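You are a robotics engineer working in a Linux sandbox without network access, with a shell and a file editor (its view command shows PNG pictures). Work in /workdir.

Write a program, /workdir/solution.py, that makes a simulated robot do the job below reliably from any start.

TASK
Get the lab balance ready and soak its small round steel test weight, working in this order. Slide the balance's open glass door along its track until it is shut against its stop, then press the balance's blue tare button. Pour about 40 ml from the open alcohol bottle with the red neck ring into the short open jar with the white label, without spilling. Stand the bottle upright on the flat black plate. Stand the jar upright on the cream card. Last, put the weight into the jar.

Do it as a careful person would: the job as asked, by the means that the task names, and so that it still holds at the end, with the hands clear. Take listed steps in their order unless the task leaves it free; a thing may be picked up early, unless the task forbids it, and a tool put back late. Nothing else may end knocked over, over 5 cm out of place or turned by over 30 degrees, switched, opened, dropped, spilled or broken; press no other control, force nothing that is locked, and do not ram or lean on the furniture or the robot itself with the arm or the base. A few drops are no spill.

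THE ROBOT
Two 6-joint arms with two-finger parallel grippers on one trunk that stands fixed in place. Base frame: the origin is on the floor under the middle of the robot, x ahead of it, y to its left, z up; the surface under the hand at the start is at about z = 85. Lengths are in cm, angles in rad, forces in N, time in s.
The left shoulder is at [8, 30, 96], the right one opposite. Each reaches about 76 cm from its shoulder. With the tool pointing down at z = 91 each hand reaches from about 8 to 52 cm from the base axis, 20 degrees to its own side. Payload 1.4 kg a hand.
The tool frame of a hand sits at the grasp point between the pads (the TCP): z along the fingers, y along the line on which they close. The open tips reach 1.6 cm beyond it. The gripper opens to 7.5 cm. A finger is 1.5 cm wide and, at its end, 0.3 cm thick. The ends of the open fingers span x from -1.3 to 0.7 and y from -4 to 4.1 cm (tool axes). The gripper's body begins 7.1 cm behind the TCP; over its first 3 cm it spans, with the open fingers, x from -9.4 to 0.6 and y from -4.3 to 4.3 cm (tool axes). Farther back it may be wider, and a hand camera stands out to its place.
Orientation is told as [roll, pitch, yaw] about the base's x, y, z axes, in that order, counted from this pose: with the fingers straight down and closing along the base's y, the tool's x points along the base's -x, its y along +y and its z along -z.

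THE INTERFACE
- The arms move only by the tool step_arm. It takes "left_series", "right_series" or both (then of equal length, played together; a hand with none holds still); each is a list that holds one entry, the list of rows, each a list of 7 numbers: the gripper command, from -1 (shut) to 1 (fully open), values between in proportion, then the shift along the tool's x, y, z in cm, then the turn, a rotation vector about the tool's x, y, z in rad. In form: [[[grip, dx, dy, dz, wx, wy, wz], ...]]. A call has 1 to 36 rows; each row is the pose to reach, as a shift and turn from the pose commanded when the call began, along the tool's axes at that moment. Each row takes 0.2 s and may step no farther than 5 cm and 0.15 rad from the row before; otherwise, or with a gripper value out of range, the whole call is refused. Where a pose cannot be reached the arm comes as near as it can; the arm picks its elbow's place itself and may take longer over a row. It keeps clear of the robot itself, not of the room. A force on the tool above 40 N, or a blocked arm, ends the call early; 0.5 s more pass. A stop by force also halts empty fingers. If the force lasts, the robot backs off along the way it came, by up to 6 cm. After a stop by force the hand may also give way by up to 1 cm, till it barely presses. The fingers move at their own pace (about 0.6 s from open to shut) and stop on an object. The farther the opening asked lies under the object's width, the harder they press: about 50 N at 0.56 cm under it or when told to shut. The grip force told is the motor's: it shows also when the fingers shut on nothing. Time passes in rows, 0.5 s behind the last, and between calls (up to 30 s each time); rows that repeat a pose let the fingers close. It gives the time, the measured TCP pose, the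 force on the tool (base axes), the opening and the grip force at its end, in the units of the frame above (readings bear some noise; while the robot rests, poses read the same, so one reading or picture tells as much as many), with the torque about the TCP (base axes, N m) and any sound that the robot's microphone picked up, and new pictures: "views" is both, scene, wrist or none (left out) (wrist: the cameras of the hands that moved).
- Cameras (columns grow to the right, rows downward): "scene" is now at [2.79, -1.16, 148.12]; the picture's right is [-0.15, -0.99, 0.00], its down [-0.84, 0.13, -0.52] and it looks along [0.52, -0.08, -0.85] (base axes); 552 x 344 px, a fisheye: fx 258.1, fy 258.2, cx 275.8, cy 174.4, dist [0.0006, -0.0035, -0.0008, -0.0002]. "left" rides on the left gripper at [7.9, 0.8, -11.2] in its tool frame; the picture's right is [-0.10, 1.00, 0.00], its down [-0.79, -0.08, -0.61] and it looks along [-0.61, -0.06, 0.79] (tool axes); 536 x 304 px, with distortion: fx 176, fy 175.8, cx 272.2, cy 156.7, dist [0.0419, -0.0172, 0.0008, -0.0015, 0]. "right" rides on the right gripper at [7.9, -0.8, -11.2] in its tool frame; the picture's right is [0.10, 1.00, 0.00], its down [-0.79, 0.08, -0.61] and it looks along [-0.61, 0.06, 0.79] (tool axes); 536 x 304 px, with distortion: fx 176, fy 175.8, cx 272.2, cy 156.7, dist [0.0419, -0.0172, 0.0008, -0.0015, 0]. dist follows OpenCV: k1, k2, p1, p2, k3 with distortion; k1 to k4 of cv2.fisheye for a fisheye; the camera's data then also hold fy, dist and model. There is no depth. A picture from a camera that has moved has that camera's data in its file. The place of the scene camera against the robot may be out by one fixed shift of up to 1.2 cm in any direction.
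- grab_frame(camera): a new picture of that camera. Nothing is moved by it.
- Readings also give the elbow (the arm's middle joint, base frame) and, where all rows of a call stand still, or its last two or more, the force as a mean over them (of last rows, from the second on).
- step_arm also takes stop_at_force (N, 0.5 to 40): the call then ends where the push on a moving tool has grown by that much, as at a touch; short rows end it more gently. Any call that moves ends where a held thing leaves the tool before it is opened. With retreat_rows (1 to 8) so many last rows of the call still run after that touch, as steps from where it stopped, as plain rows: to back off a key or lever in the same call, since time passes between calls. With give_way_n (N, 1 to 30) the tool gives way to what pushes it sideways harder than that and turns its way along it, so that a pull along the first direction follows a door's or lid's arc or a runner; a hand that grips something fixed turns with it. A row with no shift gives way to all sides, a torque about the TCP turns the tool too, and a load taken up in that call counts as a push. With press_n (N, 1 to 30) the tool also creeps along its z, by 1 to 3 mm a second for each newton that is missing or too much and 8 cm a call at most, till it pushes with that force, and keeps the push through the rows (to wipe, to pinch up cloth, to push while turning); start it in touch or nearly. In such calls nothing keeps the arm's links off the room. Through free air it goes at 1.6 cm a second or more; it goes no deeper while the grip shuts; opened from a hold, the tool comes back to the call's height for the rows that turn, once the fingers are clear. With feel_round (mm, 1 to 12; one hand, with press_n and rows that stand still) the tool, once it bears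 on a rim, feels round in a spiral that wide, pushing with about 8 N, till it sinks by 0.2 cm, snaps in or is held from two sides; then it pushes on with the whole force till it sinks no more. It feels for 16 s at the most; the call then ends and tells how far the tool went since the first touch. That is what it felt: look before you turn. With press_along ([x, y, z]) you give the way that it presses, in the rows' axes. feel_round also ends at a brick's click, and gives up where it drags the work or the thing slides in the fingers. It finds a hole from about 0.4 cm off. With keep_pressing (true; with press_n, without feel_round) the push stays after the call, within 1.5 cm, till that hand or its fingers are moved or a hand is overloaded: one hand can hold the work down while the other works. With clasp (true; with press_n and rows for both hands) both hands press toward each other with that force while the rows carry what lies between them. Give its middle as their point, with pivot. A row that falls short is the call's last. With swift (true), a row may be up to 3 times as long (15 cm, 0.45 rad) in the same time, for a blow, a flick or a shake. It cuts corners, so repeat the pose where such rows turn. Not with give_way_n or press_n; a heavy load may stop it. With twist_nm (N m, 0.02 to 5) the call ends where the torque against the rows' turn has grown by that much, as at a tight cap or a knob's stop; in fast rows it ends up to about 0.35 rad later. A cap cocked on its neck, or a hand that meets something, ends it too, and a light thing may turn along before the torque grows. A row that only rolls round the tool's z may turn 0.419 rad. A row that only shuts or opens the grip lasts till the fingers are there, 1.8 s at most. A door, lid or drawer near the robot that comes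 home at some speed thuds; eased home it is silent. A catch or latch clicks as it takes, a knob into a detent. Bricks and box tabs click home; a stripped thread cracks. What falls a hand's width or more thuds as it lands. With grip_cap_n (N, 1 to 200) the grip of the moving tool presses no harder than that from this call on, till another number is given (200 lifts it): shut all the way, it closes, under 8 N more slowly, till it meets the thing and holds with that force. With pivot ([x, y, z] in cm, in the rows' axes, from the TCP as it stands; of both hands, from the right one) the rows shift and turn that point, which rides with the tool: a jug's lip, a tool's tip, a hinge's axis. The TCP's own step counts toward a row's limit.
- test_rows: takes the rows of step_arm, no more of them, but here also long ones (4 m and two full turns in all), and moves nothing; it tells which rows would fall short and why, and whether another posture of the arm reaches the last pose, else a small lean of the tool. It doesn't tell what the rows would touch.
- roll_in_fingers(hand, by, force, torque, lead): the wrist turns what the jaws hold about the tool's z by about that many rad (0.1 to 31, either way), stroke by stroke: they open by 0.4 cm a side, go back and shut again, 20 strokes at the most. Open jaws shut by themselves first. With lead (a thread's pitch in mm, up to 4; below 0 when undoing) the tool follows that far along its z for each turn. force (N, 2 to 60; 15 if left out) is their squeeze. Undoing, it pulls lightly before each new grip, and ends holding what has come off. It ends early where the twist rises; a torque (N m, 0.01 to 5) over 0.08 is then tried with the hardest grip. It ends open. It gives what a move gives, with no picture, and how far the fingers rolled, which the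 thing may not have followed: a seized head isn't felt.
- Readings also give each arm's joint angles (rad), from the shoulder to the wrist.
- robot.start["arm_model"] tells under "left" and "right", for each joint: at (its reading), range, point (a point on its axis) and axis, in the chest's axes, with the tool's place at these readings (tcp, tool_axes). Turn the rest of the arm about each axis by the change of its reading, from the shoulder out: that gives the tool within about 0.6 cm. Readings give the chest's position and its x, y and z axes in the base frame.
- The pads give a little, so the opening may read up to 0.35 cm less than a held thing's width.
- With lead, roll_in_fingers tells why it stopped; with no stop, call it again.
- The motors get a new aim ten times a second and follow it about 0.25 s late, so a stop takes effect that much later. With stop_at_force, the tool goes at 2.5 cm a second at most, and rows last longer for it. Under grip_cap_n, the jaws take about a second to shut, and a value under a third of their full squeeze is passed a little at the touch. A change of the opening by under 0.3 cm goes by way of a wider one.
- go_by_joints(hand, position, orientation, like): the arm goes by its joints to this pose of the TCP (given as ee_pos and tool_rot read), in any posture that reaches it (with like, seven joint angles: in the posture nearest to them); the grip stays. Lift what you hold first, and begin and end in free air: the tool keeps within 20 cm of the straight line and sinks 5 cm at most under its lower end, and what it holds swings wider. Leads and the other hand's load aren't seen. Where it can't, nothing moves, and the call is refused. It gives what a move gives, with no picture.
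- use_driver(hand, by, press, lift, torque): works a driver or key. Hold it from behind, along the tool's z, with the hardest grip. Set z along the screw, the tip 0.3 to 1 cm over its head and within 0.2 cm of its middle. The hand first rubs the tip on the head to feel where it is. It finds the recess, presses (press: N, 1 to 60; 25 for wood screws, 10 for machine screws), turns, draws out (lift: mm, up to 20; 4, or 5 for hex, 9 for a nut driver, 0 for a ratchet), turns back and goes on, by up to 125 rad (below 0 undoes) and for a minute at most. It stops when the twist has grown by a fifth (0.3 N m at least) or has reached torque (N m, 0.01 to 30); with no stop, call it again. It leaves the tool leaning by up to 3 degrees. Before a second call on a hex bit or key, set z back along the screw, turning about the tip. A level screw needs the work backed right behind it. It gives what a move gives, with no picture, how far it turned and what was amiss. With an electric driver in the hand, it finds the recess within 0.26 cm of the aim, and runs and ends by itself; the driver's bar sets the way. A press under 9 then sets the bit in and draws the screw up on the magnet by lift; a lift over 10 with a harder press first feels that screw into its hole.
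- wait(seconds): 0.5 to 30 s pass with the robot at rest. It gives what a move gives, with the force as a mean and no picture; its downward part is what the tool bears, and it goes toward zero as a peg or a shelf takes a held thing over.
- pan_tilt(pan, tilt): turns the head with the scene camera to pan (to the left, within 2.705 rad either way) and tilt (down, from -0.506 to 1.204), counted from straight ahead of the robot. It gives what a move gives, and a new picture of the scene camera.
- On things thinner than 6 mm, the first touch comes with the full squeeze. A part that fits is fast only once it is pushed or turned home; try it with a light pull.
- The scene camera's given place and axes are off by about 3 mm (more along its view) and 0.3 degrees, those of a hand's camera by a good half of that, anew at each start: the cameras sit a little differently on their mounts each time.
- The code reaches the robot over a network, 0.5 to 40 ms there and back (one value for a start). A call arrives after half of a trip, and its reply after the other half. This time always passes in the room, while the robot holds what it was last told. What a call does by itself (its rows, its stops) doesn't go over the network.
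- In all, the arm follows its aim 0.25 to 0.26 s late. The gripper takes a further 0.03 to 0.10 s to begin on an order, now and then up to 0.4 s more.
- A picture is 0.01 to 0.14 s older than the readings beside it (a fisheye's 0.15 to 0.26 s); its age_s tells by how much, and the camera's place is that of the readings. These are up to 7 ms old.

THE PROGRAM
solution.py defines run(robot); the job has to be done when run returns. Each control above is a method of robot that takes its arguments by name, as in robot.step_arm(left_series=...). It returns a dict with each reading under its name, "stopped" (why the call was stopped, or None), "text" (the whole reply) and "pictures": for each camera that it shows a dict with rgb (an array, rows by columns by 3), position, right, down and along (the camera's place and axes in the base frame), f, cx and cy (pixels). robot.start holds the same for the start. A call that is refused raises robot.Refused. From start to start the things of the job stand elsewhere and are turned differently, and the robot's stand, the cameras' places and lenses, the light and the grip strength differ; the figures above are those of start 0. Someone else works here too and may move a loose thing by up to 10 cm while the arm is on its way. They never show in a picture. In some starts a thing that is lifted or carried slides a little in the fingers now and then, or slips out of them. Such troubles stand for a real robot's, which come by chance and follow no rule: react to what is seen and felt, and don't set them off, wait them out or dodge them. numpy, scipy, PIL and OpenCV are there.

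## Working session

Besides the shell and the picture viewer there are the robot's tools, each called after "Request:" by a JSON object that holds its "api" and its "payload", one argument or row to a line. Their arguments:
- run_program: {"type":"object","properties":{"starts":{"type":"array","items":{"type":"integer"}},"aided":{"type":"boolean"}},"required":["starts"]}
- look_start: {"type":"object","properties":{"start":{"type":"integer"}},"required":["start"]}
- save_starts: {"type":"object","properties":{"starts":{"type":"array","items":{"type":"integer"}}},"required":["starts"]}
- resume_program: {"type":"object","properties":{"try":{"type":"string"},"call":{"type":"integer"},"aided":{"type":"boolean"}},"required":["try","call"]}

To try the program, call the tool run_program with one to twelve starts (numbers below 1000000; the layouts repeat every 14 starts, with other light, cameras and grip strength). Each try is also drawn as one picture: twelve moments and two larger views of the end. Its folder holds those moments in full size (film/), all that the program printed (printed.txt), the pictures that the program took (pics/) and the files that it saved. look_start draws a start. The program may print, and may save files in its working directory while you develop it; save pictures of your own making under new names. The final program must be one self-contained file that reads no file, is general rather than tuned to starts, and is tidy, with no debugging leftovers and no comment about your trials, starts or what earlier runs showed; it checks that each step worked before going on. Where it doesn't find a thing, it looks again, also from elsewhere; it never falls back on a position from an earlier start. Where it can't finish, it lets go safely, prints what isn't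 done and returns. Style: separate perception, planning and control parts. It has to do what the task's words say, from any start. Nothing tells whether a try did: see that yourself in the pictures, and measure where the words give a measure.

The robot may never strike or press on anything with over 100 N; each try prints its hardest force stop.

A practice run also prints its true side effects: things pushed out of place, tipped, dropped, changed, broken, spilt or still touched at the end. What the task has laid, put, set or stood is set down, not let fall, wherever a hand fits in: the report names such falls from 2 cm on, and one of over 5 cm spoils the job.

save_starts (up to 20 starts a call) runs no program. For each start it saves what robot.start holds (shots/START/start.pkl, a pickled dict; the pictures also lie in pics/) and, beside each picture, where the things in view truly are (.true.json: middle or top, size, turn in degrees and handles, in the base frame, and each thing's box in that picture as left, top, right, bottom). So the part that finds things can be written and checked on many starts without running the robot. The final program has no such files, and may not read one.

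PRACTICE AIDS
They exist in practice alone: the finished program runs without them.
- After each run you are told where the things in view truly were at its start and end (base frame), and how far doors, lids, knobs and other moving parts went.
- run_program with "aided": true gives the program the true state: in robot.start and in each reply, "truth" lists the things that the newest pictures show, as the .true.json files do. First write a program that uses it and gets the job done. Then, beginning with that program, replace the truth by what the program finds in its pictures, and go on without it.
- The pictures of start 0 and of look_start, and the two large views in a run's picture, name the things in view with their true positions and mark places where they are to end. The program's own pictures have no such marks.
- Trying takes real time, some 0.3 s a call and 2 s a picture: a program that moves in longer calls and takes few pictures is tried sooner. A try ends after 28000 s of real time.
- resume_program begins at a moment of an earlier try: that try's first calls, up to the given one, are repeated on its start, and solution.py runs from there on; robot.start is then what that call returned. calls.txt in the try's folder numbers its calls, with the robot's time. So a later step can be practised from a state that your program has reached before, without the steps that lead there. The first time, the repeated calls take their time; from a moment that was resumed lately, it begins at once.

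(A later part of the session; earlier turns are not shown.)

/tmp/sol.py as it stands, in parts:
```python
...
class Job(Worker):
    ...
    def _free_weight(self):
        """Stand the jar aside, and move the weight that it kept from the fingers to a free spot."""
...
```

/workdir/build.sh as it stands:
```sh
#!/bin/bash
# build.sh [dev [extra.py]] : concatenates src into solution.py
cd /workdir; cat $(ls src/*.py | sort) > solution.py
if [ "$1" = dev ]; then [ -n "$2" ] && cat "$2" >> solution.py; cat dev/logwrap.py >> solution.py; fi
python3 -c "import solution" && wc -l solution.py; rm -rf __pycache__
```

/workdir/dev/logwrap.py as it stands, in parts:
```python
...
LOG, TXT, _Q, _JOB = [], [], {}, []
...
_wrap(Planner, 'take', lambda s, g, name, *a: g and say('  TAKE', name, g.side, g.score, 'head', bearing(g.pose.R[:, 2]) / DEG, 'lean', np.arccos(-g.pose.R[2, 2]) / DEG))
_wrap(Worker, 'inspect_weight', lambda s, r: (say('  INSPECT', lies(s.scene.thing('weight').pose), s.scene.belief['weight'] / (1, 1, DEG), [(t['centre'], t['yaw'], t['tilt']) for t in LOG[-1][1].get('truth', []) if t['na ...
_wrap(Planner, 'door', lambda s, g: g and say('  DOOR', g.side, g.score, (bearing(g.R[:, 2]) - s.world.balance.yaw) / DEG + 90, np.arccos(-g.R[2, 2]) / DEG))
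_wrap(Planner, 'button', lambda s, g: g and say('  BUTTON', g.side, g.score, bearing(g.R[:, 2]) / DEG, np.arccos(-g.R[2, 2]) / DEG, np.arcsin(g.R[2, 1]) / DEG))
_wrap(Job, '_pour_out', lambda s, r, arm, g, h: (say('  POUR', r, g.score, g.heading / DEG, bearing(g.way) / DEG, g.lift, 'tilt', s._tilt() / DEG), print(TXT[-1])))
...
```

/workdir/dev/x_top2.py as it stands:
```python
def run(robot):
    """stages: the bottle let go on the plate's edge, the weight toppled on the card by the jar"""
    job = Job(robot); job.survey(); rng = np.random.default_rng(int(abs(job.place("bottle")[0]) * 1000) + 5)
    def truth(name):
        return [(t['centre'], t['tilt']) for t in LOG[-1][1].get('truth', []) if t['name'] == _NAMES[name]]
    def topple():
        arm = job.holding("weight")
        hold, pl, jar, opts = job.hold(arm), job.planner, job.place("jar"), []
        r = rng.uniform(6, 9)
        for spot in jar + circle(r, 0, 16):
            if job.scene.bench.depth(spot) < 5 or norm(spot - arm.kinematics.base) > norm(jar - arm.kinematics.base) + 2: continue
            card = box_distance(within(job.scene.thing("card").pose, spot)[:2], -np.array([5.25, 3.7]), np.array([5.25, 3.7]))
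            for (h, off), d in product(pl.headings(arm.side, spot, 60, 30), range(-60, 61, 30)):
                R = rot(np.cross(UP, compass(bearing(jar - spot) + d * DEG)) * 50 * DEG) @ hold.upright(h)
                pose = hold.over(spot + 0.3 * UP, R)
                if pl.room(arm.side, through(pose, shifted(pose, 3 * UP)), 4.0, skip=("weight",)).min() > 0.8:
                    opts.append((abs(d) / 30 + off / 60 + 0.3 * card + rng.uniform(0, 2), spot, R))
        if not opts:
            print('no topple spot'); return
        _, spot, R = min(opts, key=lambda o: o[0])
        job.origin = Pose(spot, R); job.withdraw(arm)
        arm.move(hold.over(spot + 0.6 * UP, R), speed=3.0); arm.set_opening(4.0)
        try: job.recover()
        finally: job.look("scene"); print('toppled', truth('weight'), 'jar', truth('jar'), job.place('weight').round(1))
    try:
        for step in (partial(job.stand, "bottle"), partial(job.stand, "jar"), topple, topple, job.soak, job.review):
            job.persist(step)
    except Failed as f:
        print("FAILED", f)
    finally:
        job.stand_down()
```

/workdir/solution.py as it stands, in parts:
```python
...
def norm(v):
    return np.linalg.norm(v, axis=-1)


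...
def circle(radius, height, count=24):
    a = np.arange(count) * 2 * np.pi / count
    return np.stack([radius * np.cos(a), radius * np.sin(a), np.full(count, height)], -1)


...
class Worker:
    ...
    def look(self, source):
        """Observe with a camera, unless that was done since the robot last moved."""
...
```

```bash
cd /workdir; python - <<'EOF'
s=open('dev/x_top2.py').read()
s=s.replace("topple, topple, job.soak","topple, free, job.soak")
s=s.replace("r = rng.uniform(6, 9)","r = rng.uniform(5.5, 7)").replace("circle(r, 0, 16)","np.vstack([circle(r, 0, 16), circle(r + 1.5, 0, 16)])").replace("base) + 2: continue","base) + 6: continue").replace("+ 0.3 * card +","+ norm(spot - jar) +").replace("* 1000) + 5)","* 1000) + 7)")
s=s.replace('''    try:
        for step in''','''    def free():
        if not job.scene.held:
            job._free_weight(); job.look("scene"); print('freed', truth('weight'), 'jar', truth('jar'))
    try:
        for step in''')
open('dev/x_top3.py','w').write(s)
s=open('dev/logwrap.py').read()
open('dev/logwrap.py','w').write(s.replace(", print(TXT[-1])))\n_wrap(Planner, 'door'",", 0))\n_wrap(Planner, 'door'"))
EOF
grep -n "print(" dev/logwrap.py | cut -c1-200; ./build.sh dev dev/x_top3.py
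```

```text
27:        say('!!', LOG[-1][0], reply.get('stopped'), [e[:200] for e in extra]); 'click' in TXT[-1] or print(TXT[-1][:200])
78:    if r and old is not None and norm(old - self.thing(name).pose.p) > 1.5: print(TXT[-1])
87:_wrap(Worker, 'recover', lambda *a: print('recovered'))
92:_wrap(Job, '_pour_out', lambda s, r, arm, g, h: (say('  POUR', r, g.score, g.heading / DEG, bearing(g.way) / DEG, g.lift, 'tilt', s._tilt() / DEG), print(TXT[-1])))
93:_wrap(Job, '_push_door', lambda s, r, *a: (say('  door', r), r or print(TXT[-1])))
94:_wrap(Job, '_press_button', lambda s, r, *a: (say('  press', r), r or print(TXT[-1])))
99:    except Exception: print(_tb.format_exc()[-1000:]); raise
107:        print(_tb.format_exc()[-1200:])
109:        print('calls', len(LOG) - 1, 'pics', sum(len(r['pictures']) for _, r, _ in LOG), 'cpu %.0f' % (_time.process_time() - t))
2644 solution.py
```

Request:
{"api": "run_program", "payload": {
  "starts": [0,2,4,5,7,9,11,12,13],
  "aided": true
}}

```text
start 0: the program ran to its end; ended at 475 s after 264 calls; force stops 0; side effects: none; picture: runs/040_start0/film.png
truly, at the start (base frame, cm): lab balance side door middle [70.1, 0.9, 104.2], slid to 10.8 (shut 0.0, open 10.8); alcohol bottle middle [55.9, -15.9, 91.4], turned 14.0 degrees; nozzle tip jar middle [49.6, 17.3, 89.4], turned -38.0 degrees; black shim plate middle [48.3, -8.5, 85.1], turned -114.0 degrees; lot card middle [45.3, 6.9, 85.0], turned -70.0 degrees; test weight middle [43.1, 34.9, 86.8], turned 108.0 degrees; lab beaker middle [56.0, -25.0, 89.7], turned -90.0 degrees; nozzle tip middle [50.0, -46.0, 86.5], turned -90.0 degrees; sponge middle [61.0, -41.0, 86.6]; curing box cord middle [70.8, 44.4, 85.8]; lid middle [75.0, -25.0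, 85.8], turned -90.0 degrees; curing box plug middle [75.8, 40.0, 90.2], turned -90.0 degrees; balance pan middle [73.6, 15.2, 94.3], turned -150.0 degrees; lab balance middle [72.3, 17.5, 100.5], turned -150.0 degrees; degreaser spray bottle middle [77.0, -47.0, 96.2], turned 110.0 degrees; pre-inked stamp middle [50.0, 70.0, 88.7], turned -90.0 degrees
truly, at the end (base frame, cm): lab balance side door middle [70.1, 0.9, 104.2], slid to 10.8 (shut 0.0, open 10.8); lab balance tare button middle [62.4, 22.6, 91.1], slid to -0.0 (shut 0.0, open 0.2); alcohol bottle middle [48.3, -8.8, 91.7], turned 29.0 degrees; nozzle tip jar middle [45.3, 6.9, 89.4], turned -50.0 degrees; black shim plate middle [48.3, -8.5, 85.1], turned -114.0 degrees; lot card middle [45.2, 6.9, 85.0], turned -70.0 degrees; test weight middle [45.3, 6.0, 87.2], turned -127.0 degrees; nozzle tip middle [50.0, -46.0, 86.5], turned -90.0 degrees; nozzle tip middle [50.0, -43.0, 86.5], turned -90.0 degrees; nozzle tip middle [50.0, -40.0, 86.5], turned -90.0 degrees; nozzle tip middle [50.0, -37.0, 86.5], turned -90.0 degrees; pre-inked stamp middle [50.0, 70.0, 88.7], turned -90.0 degrees
truly, parts that move: lab balance side door slides from 0 (shut) to 108 (open) mm: 108 at the start, 108 to 108 on the way, 108 at the end; white print button slides from 0 (shut) to 4 (open) mm: -0 at the start, -0 to -0 on the way, -0 at the end; lab balance tare button slides from 0 (shut) to 2 (open) mm: -0 at the start, -0 to -0 on the way, -0 at the end; printer power switch turns from 0 (shut) to 90 (open) degrees: 90 at the start, 90 to 90 on the way, 90 at the end; curing box drawer slides from 0 (shut) to 160 (open) mm: 0 at the start, 0 to 0 on the way, 0 at the end
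110   find weight scene True [49.71 13.18 85.  ] [47.87 13.1  85.  ] 0.0 [0.72 1.  ]
recovered
toppled [([47.7, 13.2, 86.2], 90)] jar [([45.3, 7.0, 89.4], 0)] [47.8 13.1 85. ]
147   find weight left True [47.81 13.08 85.  ] [49.5  13.42 86.2 ] 1.2 [0.56 1.  ]
freed [([46.2, 16.5, 86.8], 0)] jar [([54.5, -1.9, 89.4], 0)]
calls 264 pics 100 cpu 152

start 2: the program ran to its end; ended at 644 s after 358 calls; force stops 0; side effects: none; picture: runs/040_start2/film.png
truly, at the start (base frame, cm): lab balance side door middle [75.1, -9.1, 104.2], slid to 10.8 (shut 0.0, open 10.8); lab balance tare button middle [67.4, 12.6, 91.1], slid to -0.0 (shut 0.0, open 0.2); alcohol bottle middle [66.1, -24.0, 91.4], turned -95.0 degrees; nozzle tip jar middle [51.5, 14.0, 89.4], turned -101.0 degrees; black shim plate middle [56.1, -25.7, 85.1], turned -171.0 degrees; lot card middle [50.4, -4.1, 85.0], turned 5.0 degrees; test weight middle [53.5, 26.1, 86.8], turned -176.0 degrees; lab beaker middle [61.0, -35.0, 89.7], turned -90.0 degrees; nozzle tip middle [55.0, -50.0, 86.5], turned -90.0 degrees; nozzle tip middle [55.0, -53.0, 86.5], turned -90.0 degrees; nozzle tip middle [55.0, -56.0, 86.5], turned -90.0 degrees; sponge middle [66.0, -51.0, 86.6]; pre-inked stamp middle [55.0, 60.0, 88.7], turned -90.0 degrees; curing box cord middle [75.8, 34.4, 85.8]; curing box plug middle [80.8, 30.0, 90.2], turned -90.0 degrees; lid middle [80.0, -35.0, 85.8], turned -90.0 degrees
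truly, at the end (base frame, cm): lab balance side door middle [75.1, -9.1, 104.2], slid to 10.8 (shut 0.0, open 10.8); lab balance tare button middle [67.4, 12.6, 91.1], slid to -0.0 (shut 0.0, open 0.2); alcohol bottle middle [56.4, -25.9, 91.7], turned -72.0 degrees; nozzle tip jar middle [50.6, -4.3, 89.4], turned -137.0 degrees; black shim plate middle [56.1, -25.7, 85.1], turned -171.0 degrees; lot card middle [50.4, -4.1, 85.0], turned 5.0 degrees; test weight middle [50.9, -4.6, 87.2], turned 25.0 degrees; nozzle tip middle [55.0, -50.0, 86.5], turned -90.0 degrees; nozzle tip middle [55.0, -53.0, 86.5], turned -90.0 degrees; nozzle tip middle [55.0, -47.0, 86.5], turned -90.0 degrees; pre-inked stamp middle [55.0, 60.0, 88.7], turned -90.0 degrees
truly, parts that move: lab balance side door slides from 0 (shut) to 108 (open) mm: 108 at the start, 108 to 108 on the way, 108 at the end; lab balance tare button slides from 0 (shut) to 2 (open) mm: -0 at the start, -0 to -0 on the way, -0 at the end; white print button slides from 0 (shut) to 4 (open) mm: -0 at the start, -0 to -0 on the way, -0 at the end; printer power switch turns from 0 (shut) to 90 (open) degrees: 90 at the start, 90 to 90 on the way, 90 at the end; curing box drawer slides from 0 (shut) to 160 (open) mm: 0 at the start, 0 to 0 on the way, 0 at the end; purple start button slides from 0 (shut) to 4 (open) mm: -0 at the start, -0 to -0 on the way, -0 at the end; curing time dial turns from 0 (shut) to 180 (open) degrees: 0 at the start, 0 to 0 on the way, 0 at the end
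120   find weight scene True [54.89  1.84 85.  ] [53.53  0.19 85.  ] 0.0 [0.61 1.  ]
recovered
toppled [([52.8, 0.0, 86.2], 89)] jar [([50.4, -4.1, 89.4], 0)] [53.6  0.2 85. ]
156   find weight left True [53.64  0.14 85.  ] [53.3   3.64 86.2 ] 1.2 [0.6 1. ]
recovered
219 !! _free_weight/holding/_grip:2183 stopped in row 6 (left hand): the held thing left the tool; the commanded pose is now the measured one ['stopped in row 6 (left hand): the held thing left the to
recovered
freed [([52.5, 6.6, 86.8], 0)] jar [([51.1, -13.3, 89.4], 0)]
calls 358 pics 128 cpu 190

start 4: the program ran to its end; ended at 580 s after 331 calls; force stops 0; side effects: none; picture: runs/040_start4/film.png
truly, at the start (base frame, cm): lab balance side door middle [75.1, 5.9, 104.2], slid to 10.8 (shut 0.0, open 10.8); alcohol bottle middle [63.8, -10.8, 91.4], turned -30.0 degrees; nozzle tip jar middle [50.5, 32.3, 89.4], turned -52.0 degrees; black shim plate middle [56.5, -4.2, 85.1], turned -155.0 degrees; lot card middle [50.4, 7.2, 85.0], turned 175.0 degrees; nozzle tip middle [55.0, -32.0, 86.5], turned -90.0 degrees; nozzle tip middle [55.0, -35.0, 86.5], turned -90.0 degrees; nozzle tip middle [55.0, -38.0, 86.5], turned -90.0 degrees; nozzle tip middle [55.0, -41.0, 86.5], turned -90.0 degrees; lab beaker middle [61.0, -20.0, 89.7], turned -90.0 degrees; sponge middle [66.0, -36.0, 86.6]; lid middle [80.0, -20.0, 85.8], turned -90.0 degrees; degreaser spray bottle middle [82.0, -42.0, 96.2], turned 110.0 degrees
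truly, at the end (base frame, cm): lab balance side door middle [75.1, 5.9, 104.2], slid to 10.8 (shut 0.0, open 10.8); lab balance tare button middle [67.4, 27.6, 91.1], slid to -0.0 (shut 0.0, open 0.2); alcohol bottle middle [56.8, -4.4, 91.7], turned -29.0 degrees; nozzle tip jar middle [50.7, 6.2, 89.4], turned -94.0 degrees; black shim plate middle [56.5, -4.2, 85.1], turned -155.0 degrees; lot card middle [50.4, 7.1, 85.0], turned 176.0 degrees; test weight middle [50.4, 7.2, 87.2], turned 27.0 degrees; nozzle tip middle [55.0, -41.0, 86.5], turned -90.0 degrees; nozzle tip middle [55.0, -38.0, 86.5], turned -90.0 degrees; nozzle tip middle [55.0, -35.0, 86.5], turned -90.0 degrees
truly, parts that move: lab balance side door slides from 0 (shut) to 108 (open) mm: 108 at the start, 108 to 108 on the way, 108 at the end; lab balance tare button slides from 0 (shut) to 2 (open) mm: -0 at the start, -0 to -0 on the way, -0 at the end; white print button slides from 0 (shut) to 4 (open) mm: -0 at the start, -0 to -0 on the way, -0 at the end; printer power switch turns from 0 (shut) to 90 (open) degrees: 90 at the start, 90 to 90 on the way, 90 at the end; curing box drawer slides from 0 (shut) to 160 (open) mm: 0 at the start, 0 to 0 on the way, 0 at the end
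126   find weight scene True [54.53 12.91 85.  ] [51.53 12.77 85.  ] 0.0 [0.81 1.  ]
recovered
toppled [([51.6, 12.7, 86.2], 90)] jar [([50.4, 7.1, 89.4], 0)] [51.5 12.8 85. ]
168   find weight left True [51.54 12.73 85.  ] [52.7  13.46 86.2 ] 1.2 [0.33 1.  ]
recovered
freed [([53.7, 16.6, 86.8], 0)] jar [([63.0, 3.7, 89.4], 0)]
calls 331 pics 118 cpu 177

start 5: the program ran to its end; ended at 489 s after 274 calls; force stops 0; side effects: none; picture: runs/040_start5/film.png
truly, at the start (base frame, cm): lab balance side door middle [75.1, -4.1, 104.2], slid to 10.8 (shut 0.0, open 10.8); lab balance tare button middle [67.4, 17.6, 91.1], slid to -0.0 (shut 0.0, open 0.2); alcohol bottle middle [66.3, -16.6, 91.4], turned 157.0 degrees; nozzle tip jar middle [53.7, 11.8, 89.4], turned 158.0 degrees; black shim plate middle [56.2, -20.2, 85.1], turned 154.0 degrees; lot card middle [55.0, 2.0, 85.0], turned -90.0 degrees; test weight middle [49.4, 26.0, 86.8], turned 64.0 degrees; lab beaker middle [61.0, -30.0, 89.7], turned -90.0 degrees; nozzle tip middle [55.0, -48.0, 86.5], turned -90.0 degrees; nozzle tip middle [55.0, -51.0, 86.5], turned -90.0 degrees; sponge middle [66.0, -46.0, 86.6]; curing box cord middle [75.8, 39.4, 85.8]; pre-inked stamp middle [55.0, 65.0, 88.7], turned -90.0 degrees; lid middle [80.0, -30.0, 85.8], turned -90.0 degrees; curing box plug middle [80.8, 35.0, 90.2], turned -90.0 degrees; balance pan middle [78.6, 10.2, 94.3], turned -150.0 degrees
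truly, at the end (base frame, cm): lab balance side door middle [75.1, -4.1, 104.2], slid to 10.8 (shut 0.0, open 10.8); lab balance tare button middle [67.4, 17.6, 91.1], slid to -0.0 (shut 0.0, open 0.2); alcohol bottle middle [56.8, -20.1, 91.7], turned 164.0 degrees; nozzle tip jar middle [55.0, 2.0, 89.4], turned 152.0 degrees; black shim plate middle [56.2, -20.2, 85.1], turned 154.0 degrees; lot card middle [55.0, 2.0, 85.0], turned -90.0 degrees; test weight middle [54.9, 2.1, 87.2], turned 171.0 degrees; nozzle tip middle [55.0, -51.0, 86.5], turned -90.0 degrees; nozzle tip middle [55.0, -48.0, 86.5], turned -90.0 degrees; nozzle tip middle [55.0, -45.0, 86.5], turned -90.0 degrees; nozzle tip middle [55.0, -42.0, 86.5], turned -90.0 degrees; pre-inked stamp middle [55.0, 65.0, 88.7], turned -90.0 degrees
truly, parts that move: lab balance side door slides from 0 (shut) to 108 (open) mm: 108 at the start, 108 to 108 on the way, 108 at the end; lab balance tare button slides from 0 (shut) to 2 (open) mm: -0 at the start, -0 to -0 on the way, -0 at the end; printer power switch turns from 0 (shut) to 90 (open) degrees: 90 at the start, 90 to 90 on the way, 90 at the end; purple start button slides from 0 (shut) to 4 (open) mm: -0 at the start, -0 to -0 on the way, -0 at the end; curing box drawer slides from 0 (shut) to 160 (open) mm: 0 at the start, 0 to 0 on the way, 0 at the end; white print button slides from 0 (shut) to 4 (open) mm: -0 at the start, -0 to -0 on the way, -0 at the end
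112   find weight scene True [53.14  9.64 85.  ] [51.13  8.25 85.  ] 0.0 [0.6 1. ]
recovered
toppled [([51.0, 8.1, 86.2], 90)] jar [([54.9, 2.0, 89.4], 0)] [51.1  8.2 85. ]
147   find weight left True [51.12  8.22 85.  ] [52.42  8.93 86.2 ] 1.2 [0.66 1.  ]
freed [([52.4, 12.0, 86.8], 0)] jar [([52.2, -9.8, 89.4], 0)]
calls 274 pics 100 cpu 155

start 7: the program ran to its end; ended at 700 s after 375 calls; force stops 0; side effects: none; picture: runs/040_start7/film.png
truly, at the start (base frame, cm): lab balance side door middle [75.1, -14.1, 104.2], slid to 10.8 (shut 0.0, open 10.8); lab balance tare button middle [67.4, 7.6, 91.1], slid to -0.0 (shut 0.0, open 0.2); alcohol bottle middle [59.5, -27.9, 91.4], turned 87.0 degrees; nozzle tip jar middle [48.1, 3.0, 89.4], turned -170.0 degrees; black shim plate middle [50.1, -29.6, 85.1], turned 47.0 degrees; lot card middle [51.3, -14.5, 85.0], turned -106.0 degrees; test weight middle [51.2, 16.9, 86.8], turned 105.0 degrees; lab beaker middle [61.0, -40.0, 89.7], turned -90.0 degrees; nozzle tip middle [55.0, -52.0, 86.5], turned -90.0 degrees; nozzle tip middle [55.0, -55.0, 86.5], turned -90.0 degrees; pre-inked stamp middle [55.0, 55.0, 88.7], turned -90.0 degrees; nozzle tip middle [55.0, -58.0, 86.5], turned -90.0 degrees; nozzle tip middle [55.0, -61.0, 86.5], turned -90.0 degrees; curing box cord middle [75.8, 29.4, 85.8]; sponge middle [66.0, -56.0, 86.6]; curing box plug middle [80.8, 25.0, 90.2], turned -90.0 degrees
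truly, at the end (base frame, cm): lab balance side door middle [75.1, -14.1, 104.2], slid to 10.8 (shut 0.0, open 10.8); lab balance tare button middle [67.4, 7.6, 91.1], slid to -0.0 (shut 0.0, open 0.2); alcohol bottle middle [50.3, -29.7, 91.7], turned 83.0 degrees; nozzle tip jar middle [51.4, -14.8, 89.4], turned 179.0 degrees; black shim plate middle [50.1, -29.6, 85.1], turned 47.0 degrees; lot card middle [51.1, -14.5, 85.0], turned -105.0 degrees; pre-inked stamp middle [55.0, 55.0, 88.7], turned -90.0 degrees; nozzle tip middle [55.0, -52.0, 86.5], turned -90.0 degrees; nozzle tip middle [55.0, -55.0, 86.5], turned -90.0 degrees
truly, parts that move: lab balance side door slides from 0 (shut) to 108 (open) mm: 108 at the start, 108 to 108 on the way, 108 at the end; lab balance tare button slides from 0 (shut) to 2 (open) mm: -0 at the start, -0 to -0 on the way, -0 at the end; printer power switch turns from 0 (shut) to 90 (open) degrees: 90 at the start, 90 to 90 on the way, 90 at the end; purple start button slides from 0 (shut) to 4 (open) mm: -0 at the start, -0 to -0 on the way, -0 at the end; white print button slides from 0 (shut) to 4 (open) mm: -0 at the start, -0 to -0 on the way, -0 at the end; curing box drawer slides from 0 (shut) to 160 (open) mm: 0 at the start, 0 to 0 on the way, 0 at the end
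115   find weight scene True [52.63 -6.35 85.  ] [49.94 -7.41 85.  ] 0.0 [0.64 1.  ]
recovered
toppled [([50.4, -7.1, 86.2], 90)] jar [([51.4, -14.4, 89.4], 0)] [49.9 -7.4 85. ]
172   find weight right True [ 56.67 -17.85  86.2 ] [ 58.91 -20.09  86.2 ] 1.2 [0.59 1.  ]
189 !! _free_weight/holding/_resettle/empty_hands/withdraw/travel/_carry stopped in row 8 (right hand): the held thing left the tool; the commanded pose is now the measured one ['stopped in row 8 (rig
193   find weight scene True [ 56.79 -21.01  86.2 ] [ 58.71 -20.4   86.2 ] 1.2 [0.93 1.  ]
recovered
freed [([58.2, -20.4, 86.8], 0)] jar [([51.8, 0.4, 89.4], 0)]
calls 375 pics 134 cpu 212

start 9: the program ran to its end; ended at 554 s after 298 calls; force stops 0; side effects: none; picture: runs/040_start9/film.png
truly, at the start (base frame, cm): lab balance side door middle [70.1, 0.9, 104.2], slid to 10.8 (shut 0.0, open 10.8); alcohol bottle middle [60.2, -9.1, 91.4], turned -13.0 degrees; nozzle tip jar middle [50.3, 20.7, 89.4], turned 7.0 degrees; black shim plate middle [58.7, -3.0, 85.1], turned -155.0 degrees; lot card middle [45.7, 9.3, 85.0], turned -4.0 degrees; test weight middle [50.8, 32.0, 86.8], turned -88.0 degrees; nozzle tip middle [50.0, -43.0, 86.5], turned -90.0 degrees; lab beaker middle [56.0, -25.0, 89.7], turned -90.0 degrees; nozzle tip middle [50.0, -46.0, 86.5], turned -90.0 degrees; sponge middle [61.0, -41.0, 86.6]; curing box cord middle [70.8, 44.4, 85.8]; lid middle [75.0, -25.0, 85.8], turned -90.0 degrees; curing box plug middle [75.8, 40.0, 90.2], turned -90.0 degrees; balance pan middle [73.6, 15.2, 94.3], turned -150.0 degrees; lab balance middle [72.3, 17.5, 100.5], turned -150.0 degrees; degreaser spray bottle middle [77.0, -47.0, 96.2], turned 110.0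 degrees
truly, at the end (base frame, cm): lab balance side door middle [70.1, 0.9, 104.2], slid to 10.8 (shut 0.0, open 10.8); lab balance tare button middle [62.4, 22.6, 91.1], slid to -0.0 (shut 0.0, open 0.2); alcohol bottle middle [59.2, -3.2, 91.7], turned -9.0 degrees; nozzle tip jar middle [46.0, 9.3, 89.4], turned -7.0 degrees; black shim plate middle [58.7, -3.0, 85.1], turned -155.0 degrees; lot card middle [45.7, 9.3, 85.0], turned -4.0 degrees; test weight middle [46.0, 9.3, 87.2], turned -42.0 degrees; nozzle tip middle [50.0, -46.0, 86.5], turned -90.0 degrees; nozzle tip middle [50.0, -43.0, 86.5], turned -90.0 degrees; nozzle tip middle [50.0, -40.0, 86.5], turned -90.0 degrees; nozzle tip middle [50.0, -37.0, 86.5], turned -90.0 degrees; pre-inked stamp middle [50.0, 70.0, 88.7], turned -90.0 degrees
truly, parts that move: lab balance side door slides from 0 (shut) to 108 (open) mm: 108 at the start, 108 to 108 on the way, 108 at the end; white print button slides from 0 (shut) to 4 (open) mm: -0 at the start, -0 to -0 on the way, -0 at the end; lab balance tare button slides from 0 (shut) to 2 (open) mm: -0 at the start, -0 to -0 on the way, -0 at the end; printer power switch turns from 0 (shut) to 90 (open) degrees: 90 at the start, 90 to 90 on the way, 90 at the end; curing box drawer slides from 0 (shut) to 160 (open) mm: 0 at the start, 0 to 0 on the way, 0 at the end; purple start button slides from 0 (shut) to 4 (open) mm: -0 at the start, -0 to -0 on the way, -0 at the end; curing time dial turns from 0 (shut) to 180 (open) degrees: 0 at the start, 0 to 0 on the way, 0 at the end
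 89   find weight scene True [50.67 32.14 85.  ] [42.02 39.   85.  ] 0.0 [0.68 1.  ]
 94   find weight scene True [42.02 39.01 85.  ] [58.24 34.55 85.  ] 0.0 [0.72 1.  ]
122   find weight scene True [49.53 15.88 85.  ] [47.32 16.26 85.  ] 0.0 [0.68 1.  ]
recovered
toppled [([47.6, 16.0, 86.2], 90)] jar [([45.6, 9.2, 89.4], 0)] [47.3 16.3 85. ]
188   find weight left True [46.71 26.79 86.2 ] [45.74 24.42 86.2 ] 1.2 [0.81 1.  ]
freed [([51.1, 16.3, 86.8], 0)] jar [([45.9, 0.4, 89.4], 0)]
calls 298 pics 114 cpu 183

start 11: the program ran to its end; ended at 602 s after 323 calls; force stops 0; side effects: none; picture: runs/040_start11/film.png
truly, at the start (base frame, cm): lab balance side door middle [75.1, 5.9, 104.2], slid to 10.8 (shut 0.0, open 10.8); alcohol bottle middle [66.1, -10.3, 91.4], turned 131.0 degrees; nozzle tip jar middle [51.0, 25.3, 89.4], turned 151.0 degrees; black shim plate middle [49.0, -12.5, 85.1], turned -36.0 degrees; lot card middle [52.2, 9.5, 85.0], turned 175.0 degrees; test weight middle [50.8, 46.0, 86.8], turned 51.0 degrees; nozzle tip middle [55.0, -32.0, 86.5], turned -90.0 degrees; nozzle tip middle [55.0, -35.0, 86.5], turned -90.0 degrees; nozzle tip middle [55.0, -38.0, 86.5], turned -90.0 degrees; nozzle tip middle [55.0, -41.0, 86.5], turned -90.0 degrees; lab beaker middle [61.0, -20.0, 89.7], turned -90.0 degrees; sponge middle [66.0, -36.0, 86.6]; lid middle [80.0, -20.0, 85.8], turned -90.0 degrees; degreaser spray bottle middle [82.0, -42.0, 96.2], turned 110.0 degrees
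truly, at the end (base frame, cm): lab balance side door middle [75.1, 5.9, 104.2], slid to 10.8 (shut 0.0, open 10.8); lab balance tare button middle [67.4, 27.6, 91.1], slid to -0.0 (shut 0.0, open 0.2); alcohol bottle middle [49.0, -12.8, 91.7], turned 120.0 degrees; nozzle tip jar middle [52.6, 9.4, 89.4], turned 69.0 degrees; black shim plate middle [49.0, -12.5, 85.1], turned -36.0 degrees; lot card middle [52.2, 9.5, 85.0], turned 175.0 degrees; test weight middle [52.7, 9.4, 87.2], turned 91.0 degrees; nozzle tip middle [55.0, -41.0, 86.5], turned -90.0 degrees; nozzle tip middle [55.0, -38.0, 86.5], turned -90.0 degrees; nozzle tip middle [55.0, -35.0, 86.5], turned -90.0 degrees; nozzle tip middle [55.0, -32.0, 86.5], turned -90.0 degrees
truly, parts that move: lab balance side door slides from 0 (shut) to 108 (open) mm: 108 at the start, 108 to 108 on the way, 108 at the end; lab balance tare button slides from 0 (shut) to 2 (open) mm: -0 at the start, -0 to -0 on the way, -0 at the end; printer power switch turns from 0 (shut) to 90 (open) degrees: 90 at the start, 90 to 90 on the way, 90 at the end; white print button slides from 0 (shut) to 4 (open) mm: -0 at the start, -0 to -0 on the way, -0 at the end; curing box drawer slides from 0 (shut) to 160 (open) mm: 0 at the start, 0 to 0 on the way, 0 at the end; curing time dial turns from 0 (shut) to 180 (open) degrees: 0 at the start, 0 to 0 on the way, 0 at the end
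118   find weight scene True [53.37 17.   85.  ] [50.65 16.21 85.  ] 0.0 [0.73 1.  ]
recovered
toppled [([51.1, 16.1, 86.2], 90)] jar [([52.1, 9.5, 89.4], 0)] [50.6 16.2 85. ]
159   find weight left True [50.64 16.19 85.  ] [49.74 15.5  86.2 ] 1.2 [0.43 1.  ]
185   find weight left True [52.63 17.23 86.2 ] [52.5  19.77 86.2 ] 1.2 [0.61 1.  ]
freed [([51.7, 20.0, 86.8], 0)] jar [([53.3, -2.2, 89.4], 0)]
272 !! soak/_dip:2446/travel/_carry stopped in row 7 (left hand): the held thing left the tool; the commanded pose is now the measured one ['stopped in row 7 (left hand): the held thing left the tool;
276   find weight scene True [54.62 16.79 85.  ] [51.24 20.1  85.  ] 0.0 [0.77 1.  ]
recovered
calls 323 pics 120 cpu 195

start 12: the program ran to its end; ended at 547 s after 300 calls; force stops 0; side effects: none; picture: runs/040_start12/film.png
truly, at the start (base frame, cm): lab balance side door middle [80.1, -9.1, 104.2], slid to 10.8 (shut 0.0, open 10.8); lab balance tare button middle [72.4, 12.6, 91.1], slid to -0.0 (shut 0.0, open 0.2); alcohol bottle middle [71.2, -21.9, 91.4], turned 10.0 degrees; nozzle tip jar middle [55.4, 14.3, 89.4], turned -89.0 degrees; black shim plate middle [57.9, -22.6, 85.1], turned 172.0 degrees; lot card middle [58.4, -2.8, 85.0], turned -107.0 degrees; test weight middle [61.5, 26.0, 86.8], turned 177.0 degrees; lab beaker middle [66.0, -35.0, 89.7], turned -90.0 degrees; nozzle tip middle [60.0, -50.0, 86.5], turned -90.0 degrees; nozzle tip middle [60.0, -53.0, 86.5], turned -90.0 degrees; nozzle tip middle [60.0, -56.0, 86.5], turned -90.0 degrees; pre-inked stamp middle [60.0, 60.0, 88.7], turned -90.0 degrees; sponge middle [71.0, -51.0, 86.6]; curing box cord middle [80.8, 34.4, 85.8]
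truly, at the end (base frame, cm): lab balance side door middle [80.1, -9.1, 104.2], slid to 10.8 (shut 0.0, open 10.8); lab balance tare button middle [72.4, 12.6, 91.1], slid to -0.0 (shut 0.0, open 0.2); alcohol bottle middle [58.3, -22.7, 91.7], turned 19.0 degrees; nozzle tip jar middle [58.5, -2.9, 89.4], turned -105.0 degrees; black shim plate middle [57.9, -22.6, 85.1], turned 172.0 degrees; lot card middle [58.4, -2.8, 85.0], turned -107.0 degrees; test weight middle [58.8, -2.6, 87.2], turned 158.0 degrees; nozzle tip middle [60.0, -50.0, 86.5], turned -90.0 degrees; nozzle tip middle [60.0, -53.0, 86.5], turned -90.0 degrees; nozzle tip middle [60.0, -47.0, 86.5], turned -90.0 degrees
truly, parts that move: lab balance side door slides from 0 (shut) to 108 (open) mm: 108 at the start, 108 to 108 on the way, 108 at the end; lab balance tare button slides from 0 (shut) to 2 (open) mm: -0 at the start, -0 to -0 on the way, -0 at the end; printer power switch turns from 0 (shut) to 90 (open) degrees: 90 at the start, 90 to 90 on the way, 90 at the end; curing box drawer slides from 0 (shut) to 160 (open) mm: 0 at the start, 0 to 0 on the way, 0 at the end; purple start button slides from 0 (shut) to 4 (open) mm: -0 at the start, -0 to -0 on the way, -0 at the end; curing time dial turns from 0 (shut) to 180 (open) degrees: 0 at the start, 0 to 0 on the way, 0 at the end; white print button slides from 0 (shut) to 4 (open) mm: -0 at the start, -0 to -0 on the way, -0 at the end
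115   find weight scene True [59.8   4.39 85.  ] [53.93 10.67 85.  ] 0.0 [0.79 1.  ]
recovered
toppled [([53.9, 10.3, 86.2], 90)] jar [([58.1, -2.9, 89.4], 0)] [53.9 10.7 85. ]
150   find weight left True [53.93 10.68 85.  ] [55.67 11.32 86.2 ] 1.2 [0.7 1. ]
freed [([56.9, 7.7, 86.8], 0)] jar [([55.3, -12.2, 89.4], 0)]
calls 300 pics 113 cpu 170

start 13: the program ran to its end; ended at 642 s after 340 calls; force stops 0; side effects: none; picture: runs/040_start13/film.png
truly, at the start (base frame, cm): lab balance side door middle [57.3, -56.0, 104.2], slid to 10.8 (shut 0.0, open 10.8); alcohol bottle middle [43.6, -53.7, 91.4], turned -134.0 degrees; nozzle tip jar middle [53.8, -30.8, 89.4], turned 108.0 degrees; black shim plate middle [32.3, -49.3, 85.1], turned 0.0 degrees; lot card middle [40.2, -39.8, 85.0], turned 173.0 degrees; test weight middle [63.4, -10.3, 86.8], turned -179.0 degrees; balance pan middle [69.8, -48.3, 94.3], turned 165.0 degrees; lab beaker middle [29.0, -64.3, 89.7], turned -135.0 degrees; lab balance middle [70.5, -45.8, 100.5], turned 165.0 degrees
truly, at the end (base frame, cm): lab balance side door middle [57.3, -56.0, 104.2], slid to 10.8 (shut 0.0, open 10.8); lab balance tare button middle [67.2, -35.2, 91.1], slid to -0.0 (shut 0.0, open 0.2); alcohol bottle middle [33.0, -49.7, 91.7], turned -157.0 degrees; nozzle tip jar middle [40.4, -39.6, 89.4], turned 72.0 degrees; black shim plate middle [32.3, -49.3, 85.1], turned 0.0 degrees; lot card middle [40.1, -39.6, 85.0], turned 172.0 degrees; test weight middle [40.1, -39.5, 87.2], turned -39.0 degrees; lab beaker middle [29.0, -64.3, 89.7], turned -135.0 degrees; nozzle tip middle [16.3, -68.6, 86.5], turned -135.0 degrees; nozzle tip middle [14.1, -70.7, 86.5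], turned -135.0 degrees; nozzle tip middle [12.0, -72.8, 86.5], turned -135.0 degrees; nozzle tip middle [9.9, -75.0, 86.5], turned -135.0 degrees; sponge middle [21.2, -79.2, 86.6]; lid middle [42.4, -77.8, 85.8], turned -135.0 degrees; white print button middle [54.8, -71.1, 96.6], slid to -0.0 (shut 0.0, open 0.4)
truly, parts that move: lab balance side door slides from 0 (shut) to 108 (open) mm: 108 at the start, 108 to 108 on the way, 108 at the end; white print button slides from 0 (shut) to 4 (open) mm: -0 at the start, -0 to -0 on the way, -0 at the end; printer power switch turns from 0 (shut) to 90 (open) degrees: 90 at the start, 90 to 90 on the way, 90 at the end; lab balance tare button slides from 0 (shut) to 2 (open) mm: -0 at the start, -0 to -0 on the way, -0 at the end; curing box drawer slides from 0 (shut) to 160 (open) mm: 0 at the start, 0 to 0 on the way, 0 at the end
 15   find bottle right True [ 45.1  -55.52  85.  ] [ 43.84 -53.99  85.  ] 0.0 [0.66 1.  ]
129   find weight scene True [ 38.87 -45.95  85.  ] [ 37.73 -44.39  85.  ] 0.0 [0.75 1.  ]
recovered
toppled [([37.9, -44.0, 86.2], 90)] jar [([40.0, -39.3, 89.4], 0)] [ 37.7 -44.4  85. ]
171   find weight right True [ 37.73 -44.45  85.  ] [ 37.19 -43.67  86.2 ] 1.2 [0.65 1.  ]
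198   find weight right True [ 47.12 -33.21  86.2 ] [ 46.54 -35.61  86.2 ] 1.2 [0.54 1.  ]
freed [([48.2, -35.5, 86.8], 0)] jar [([52.4, -27.6, 89.4], 0)]
306   find weight right True [ 48.23 -35.76  85.  ] [ 51.36 -31.52  85.  ] 0.0 [0.76 1.  ]
calls 340 pics 131 cpu 215
```

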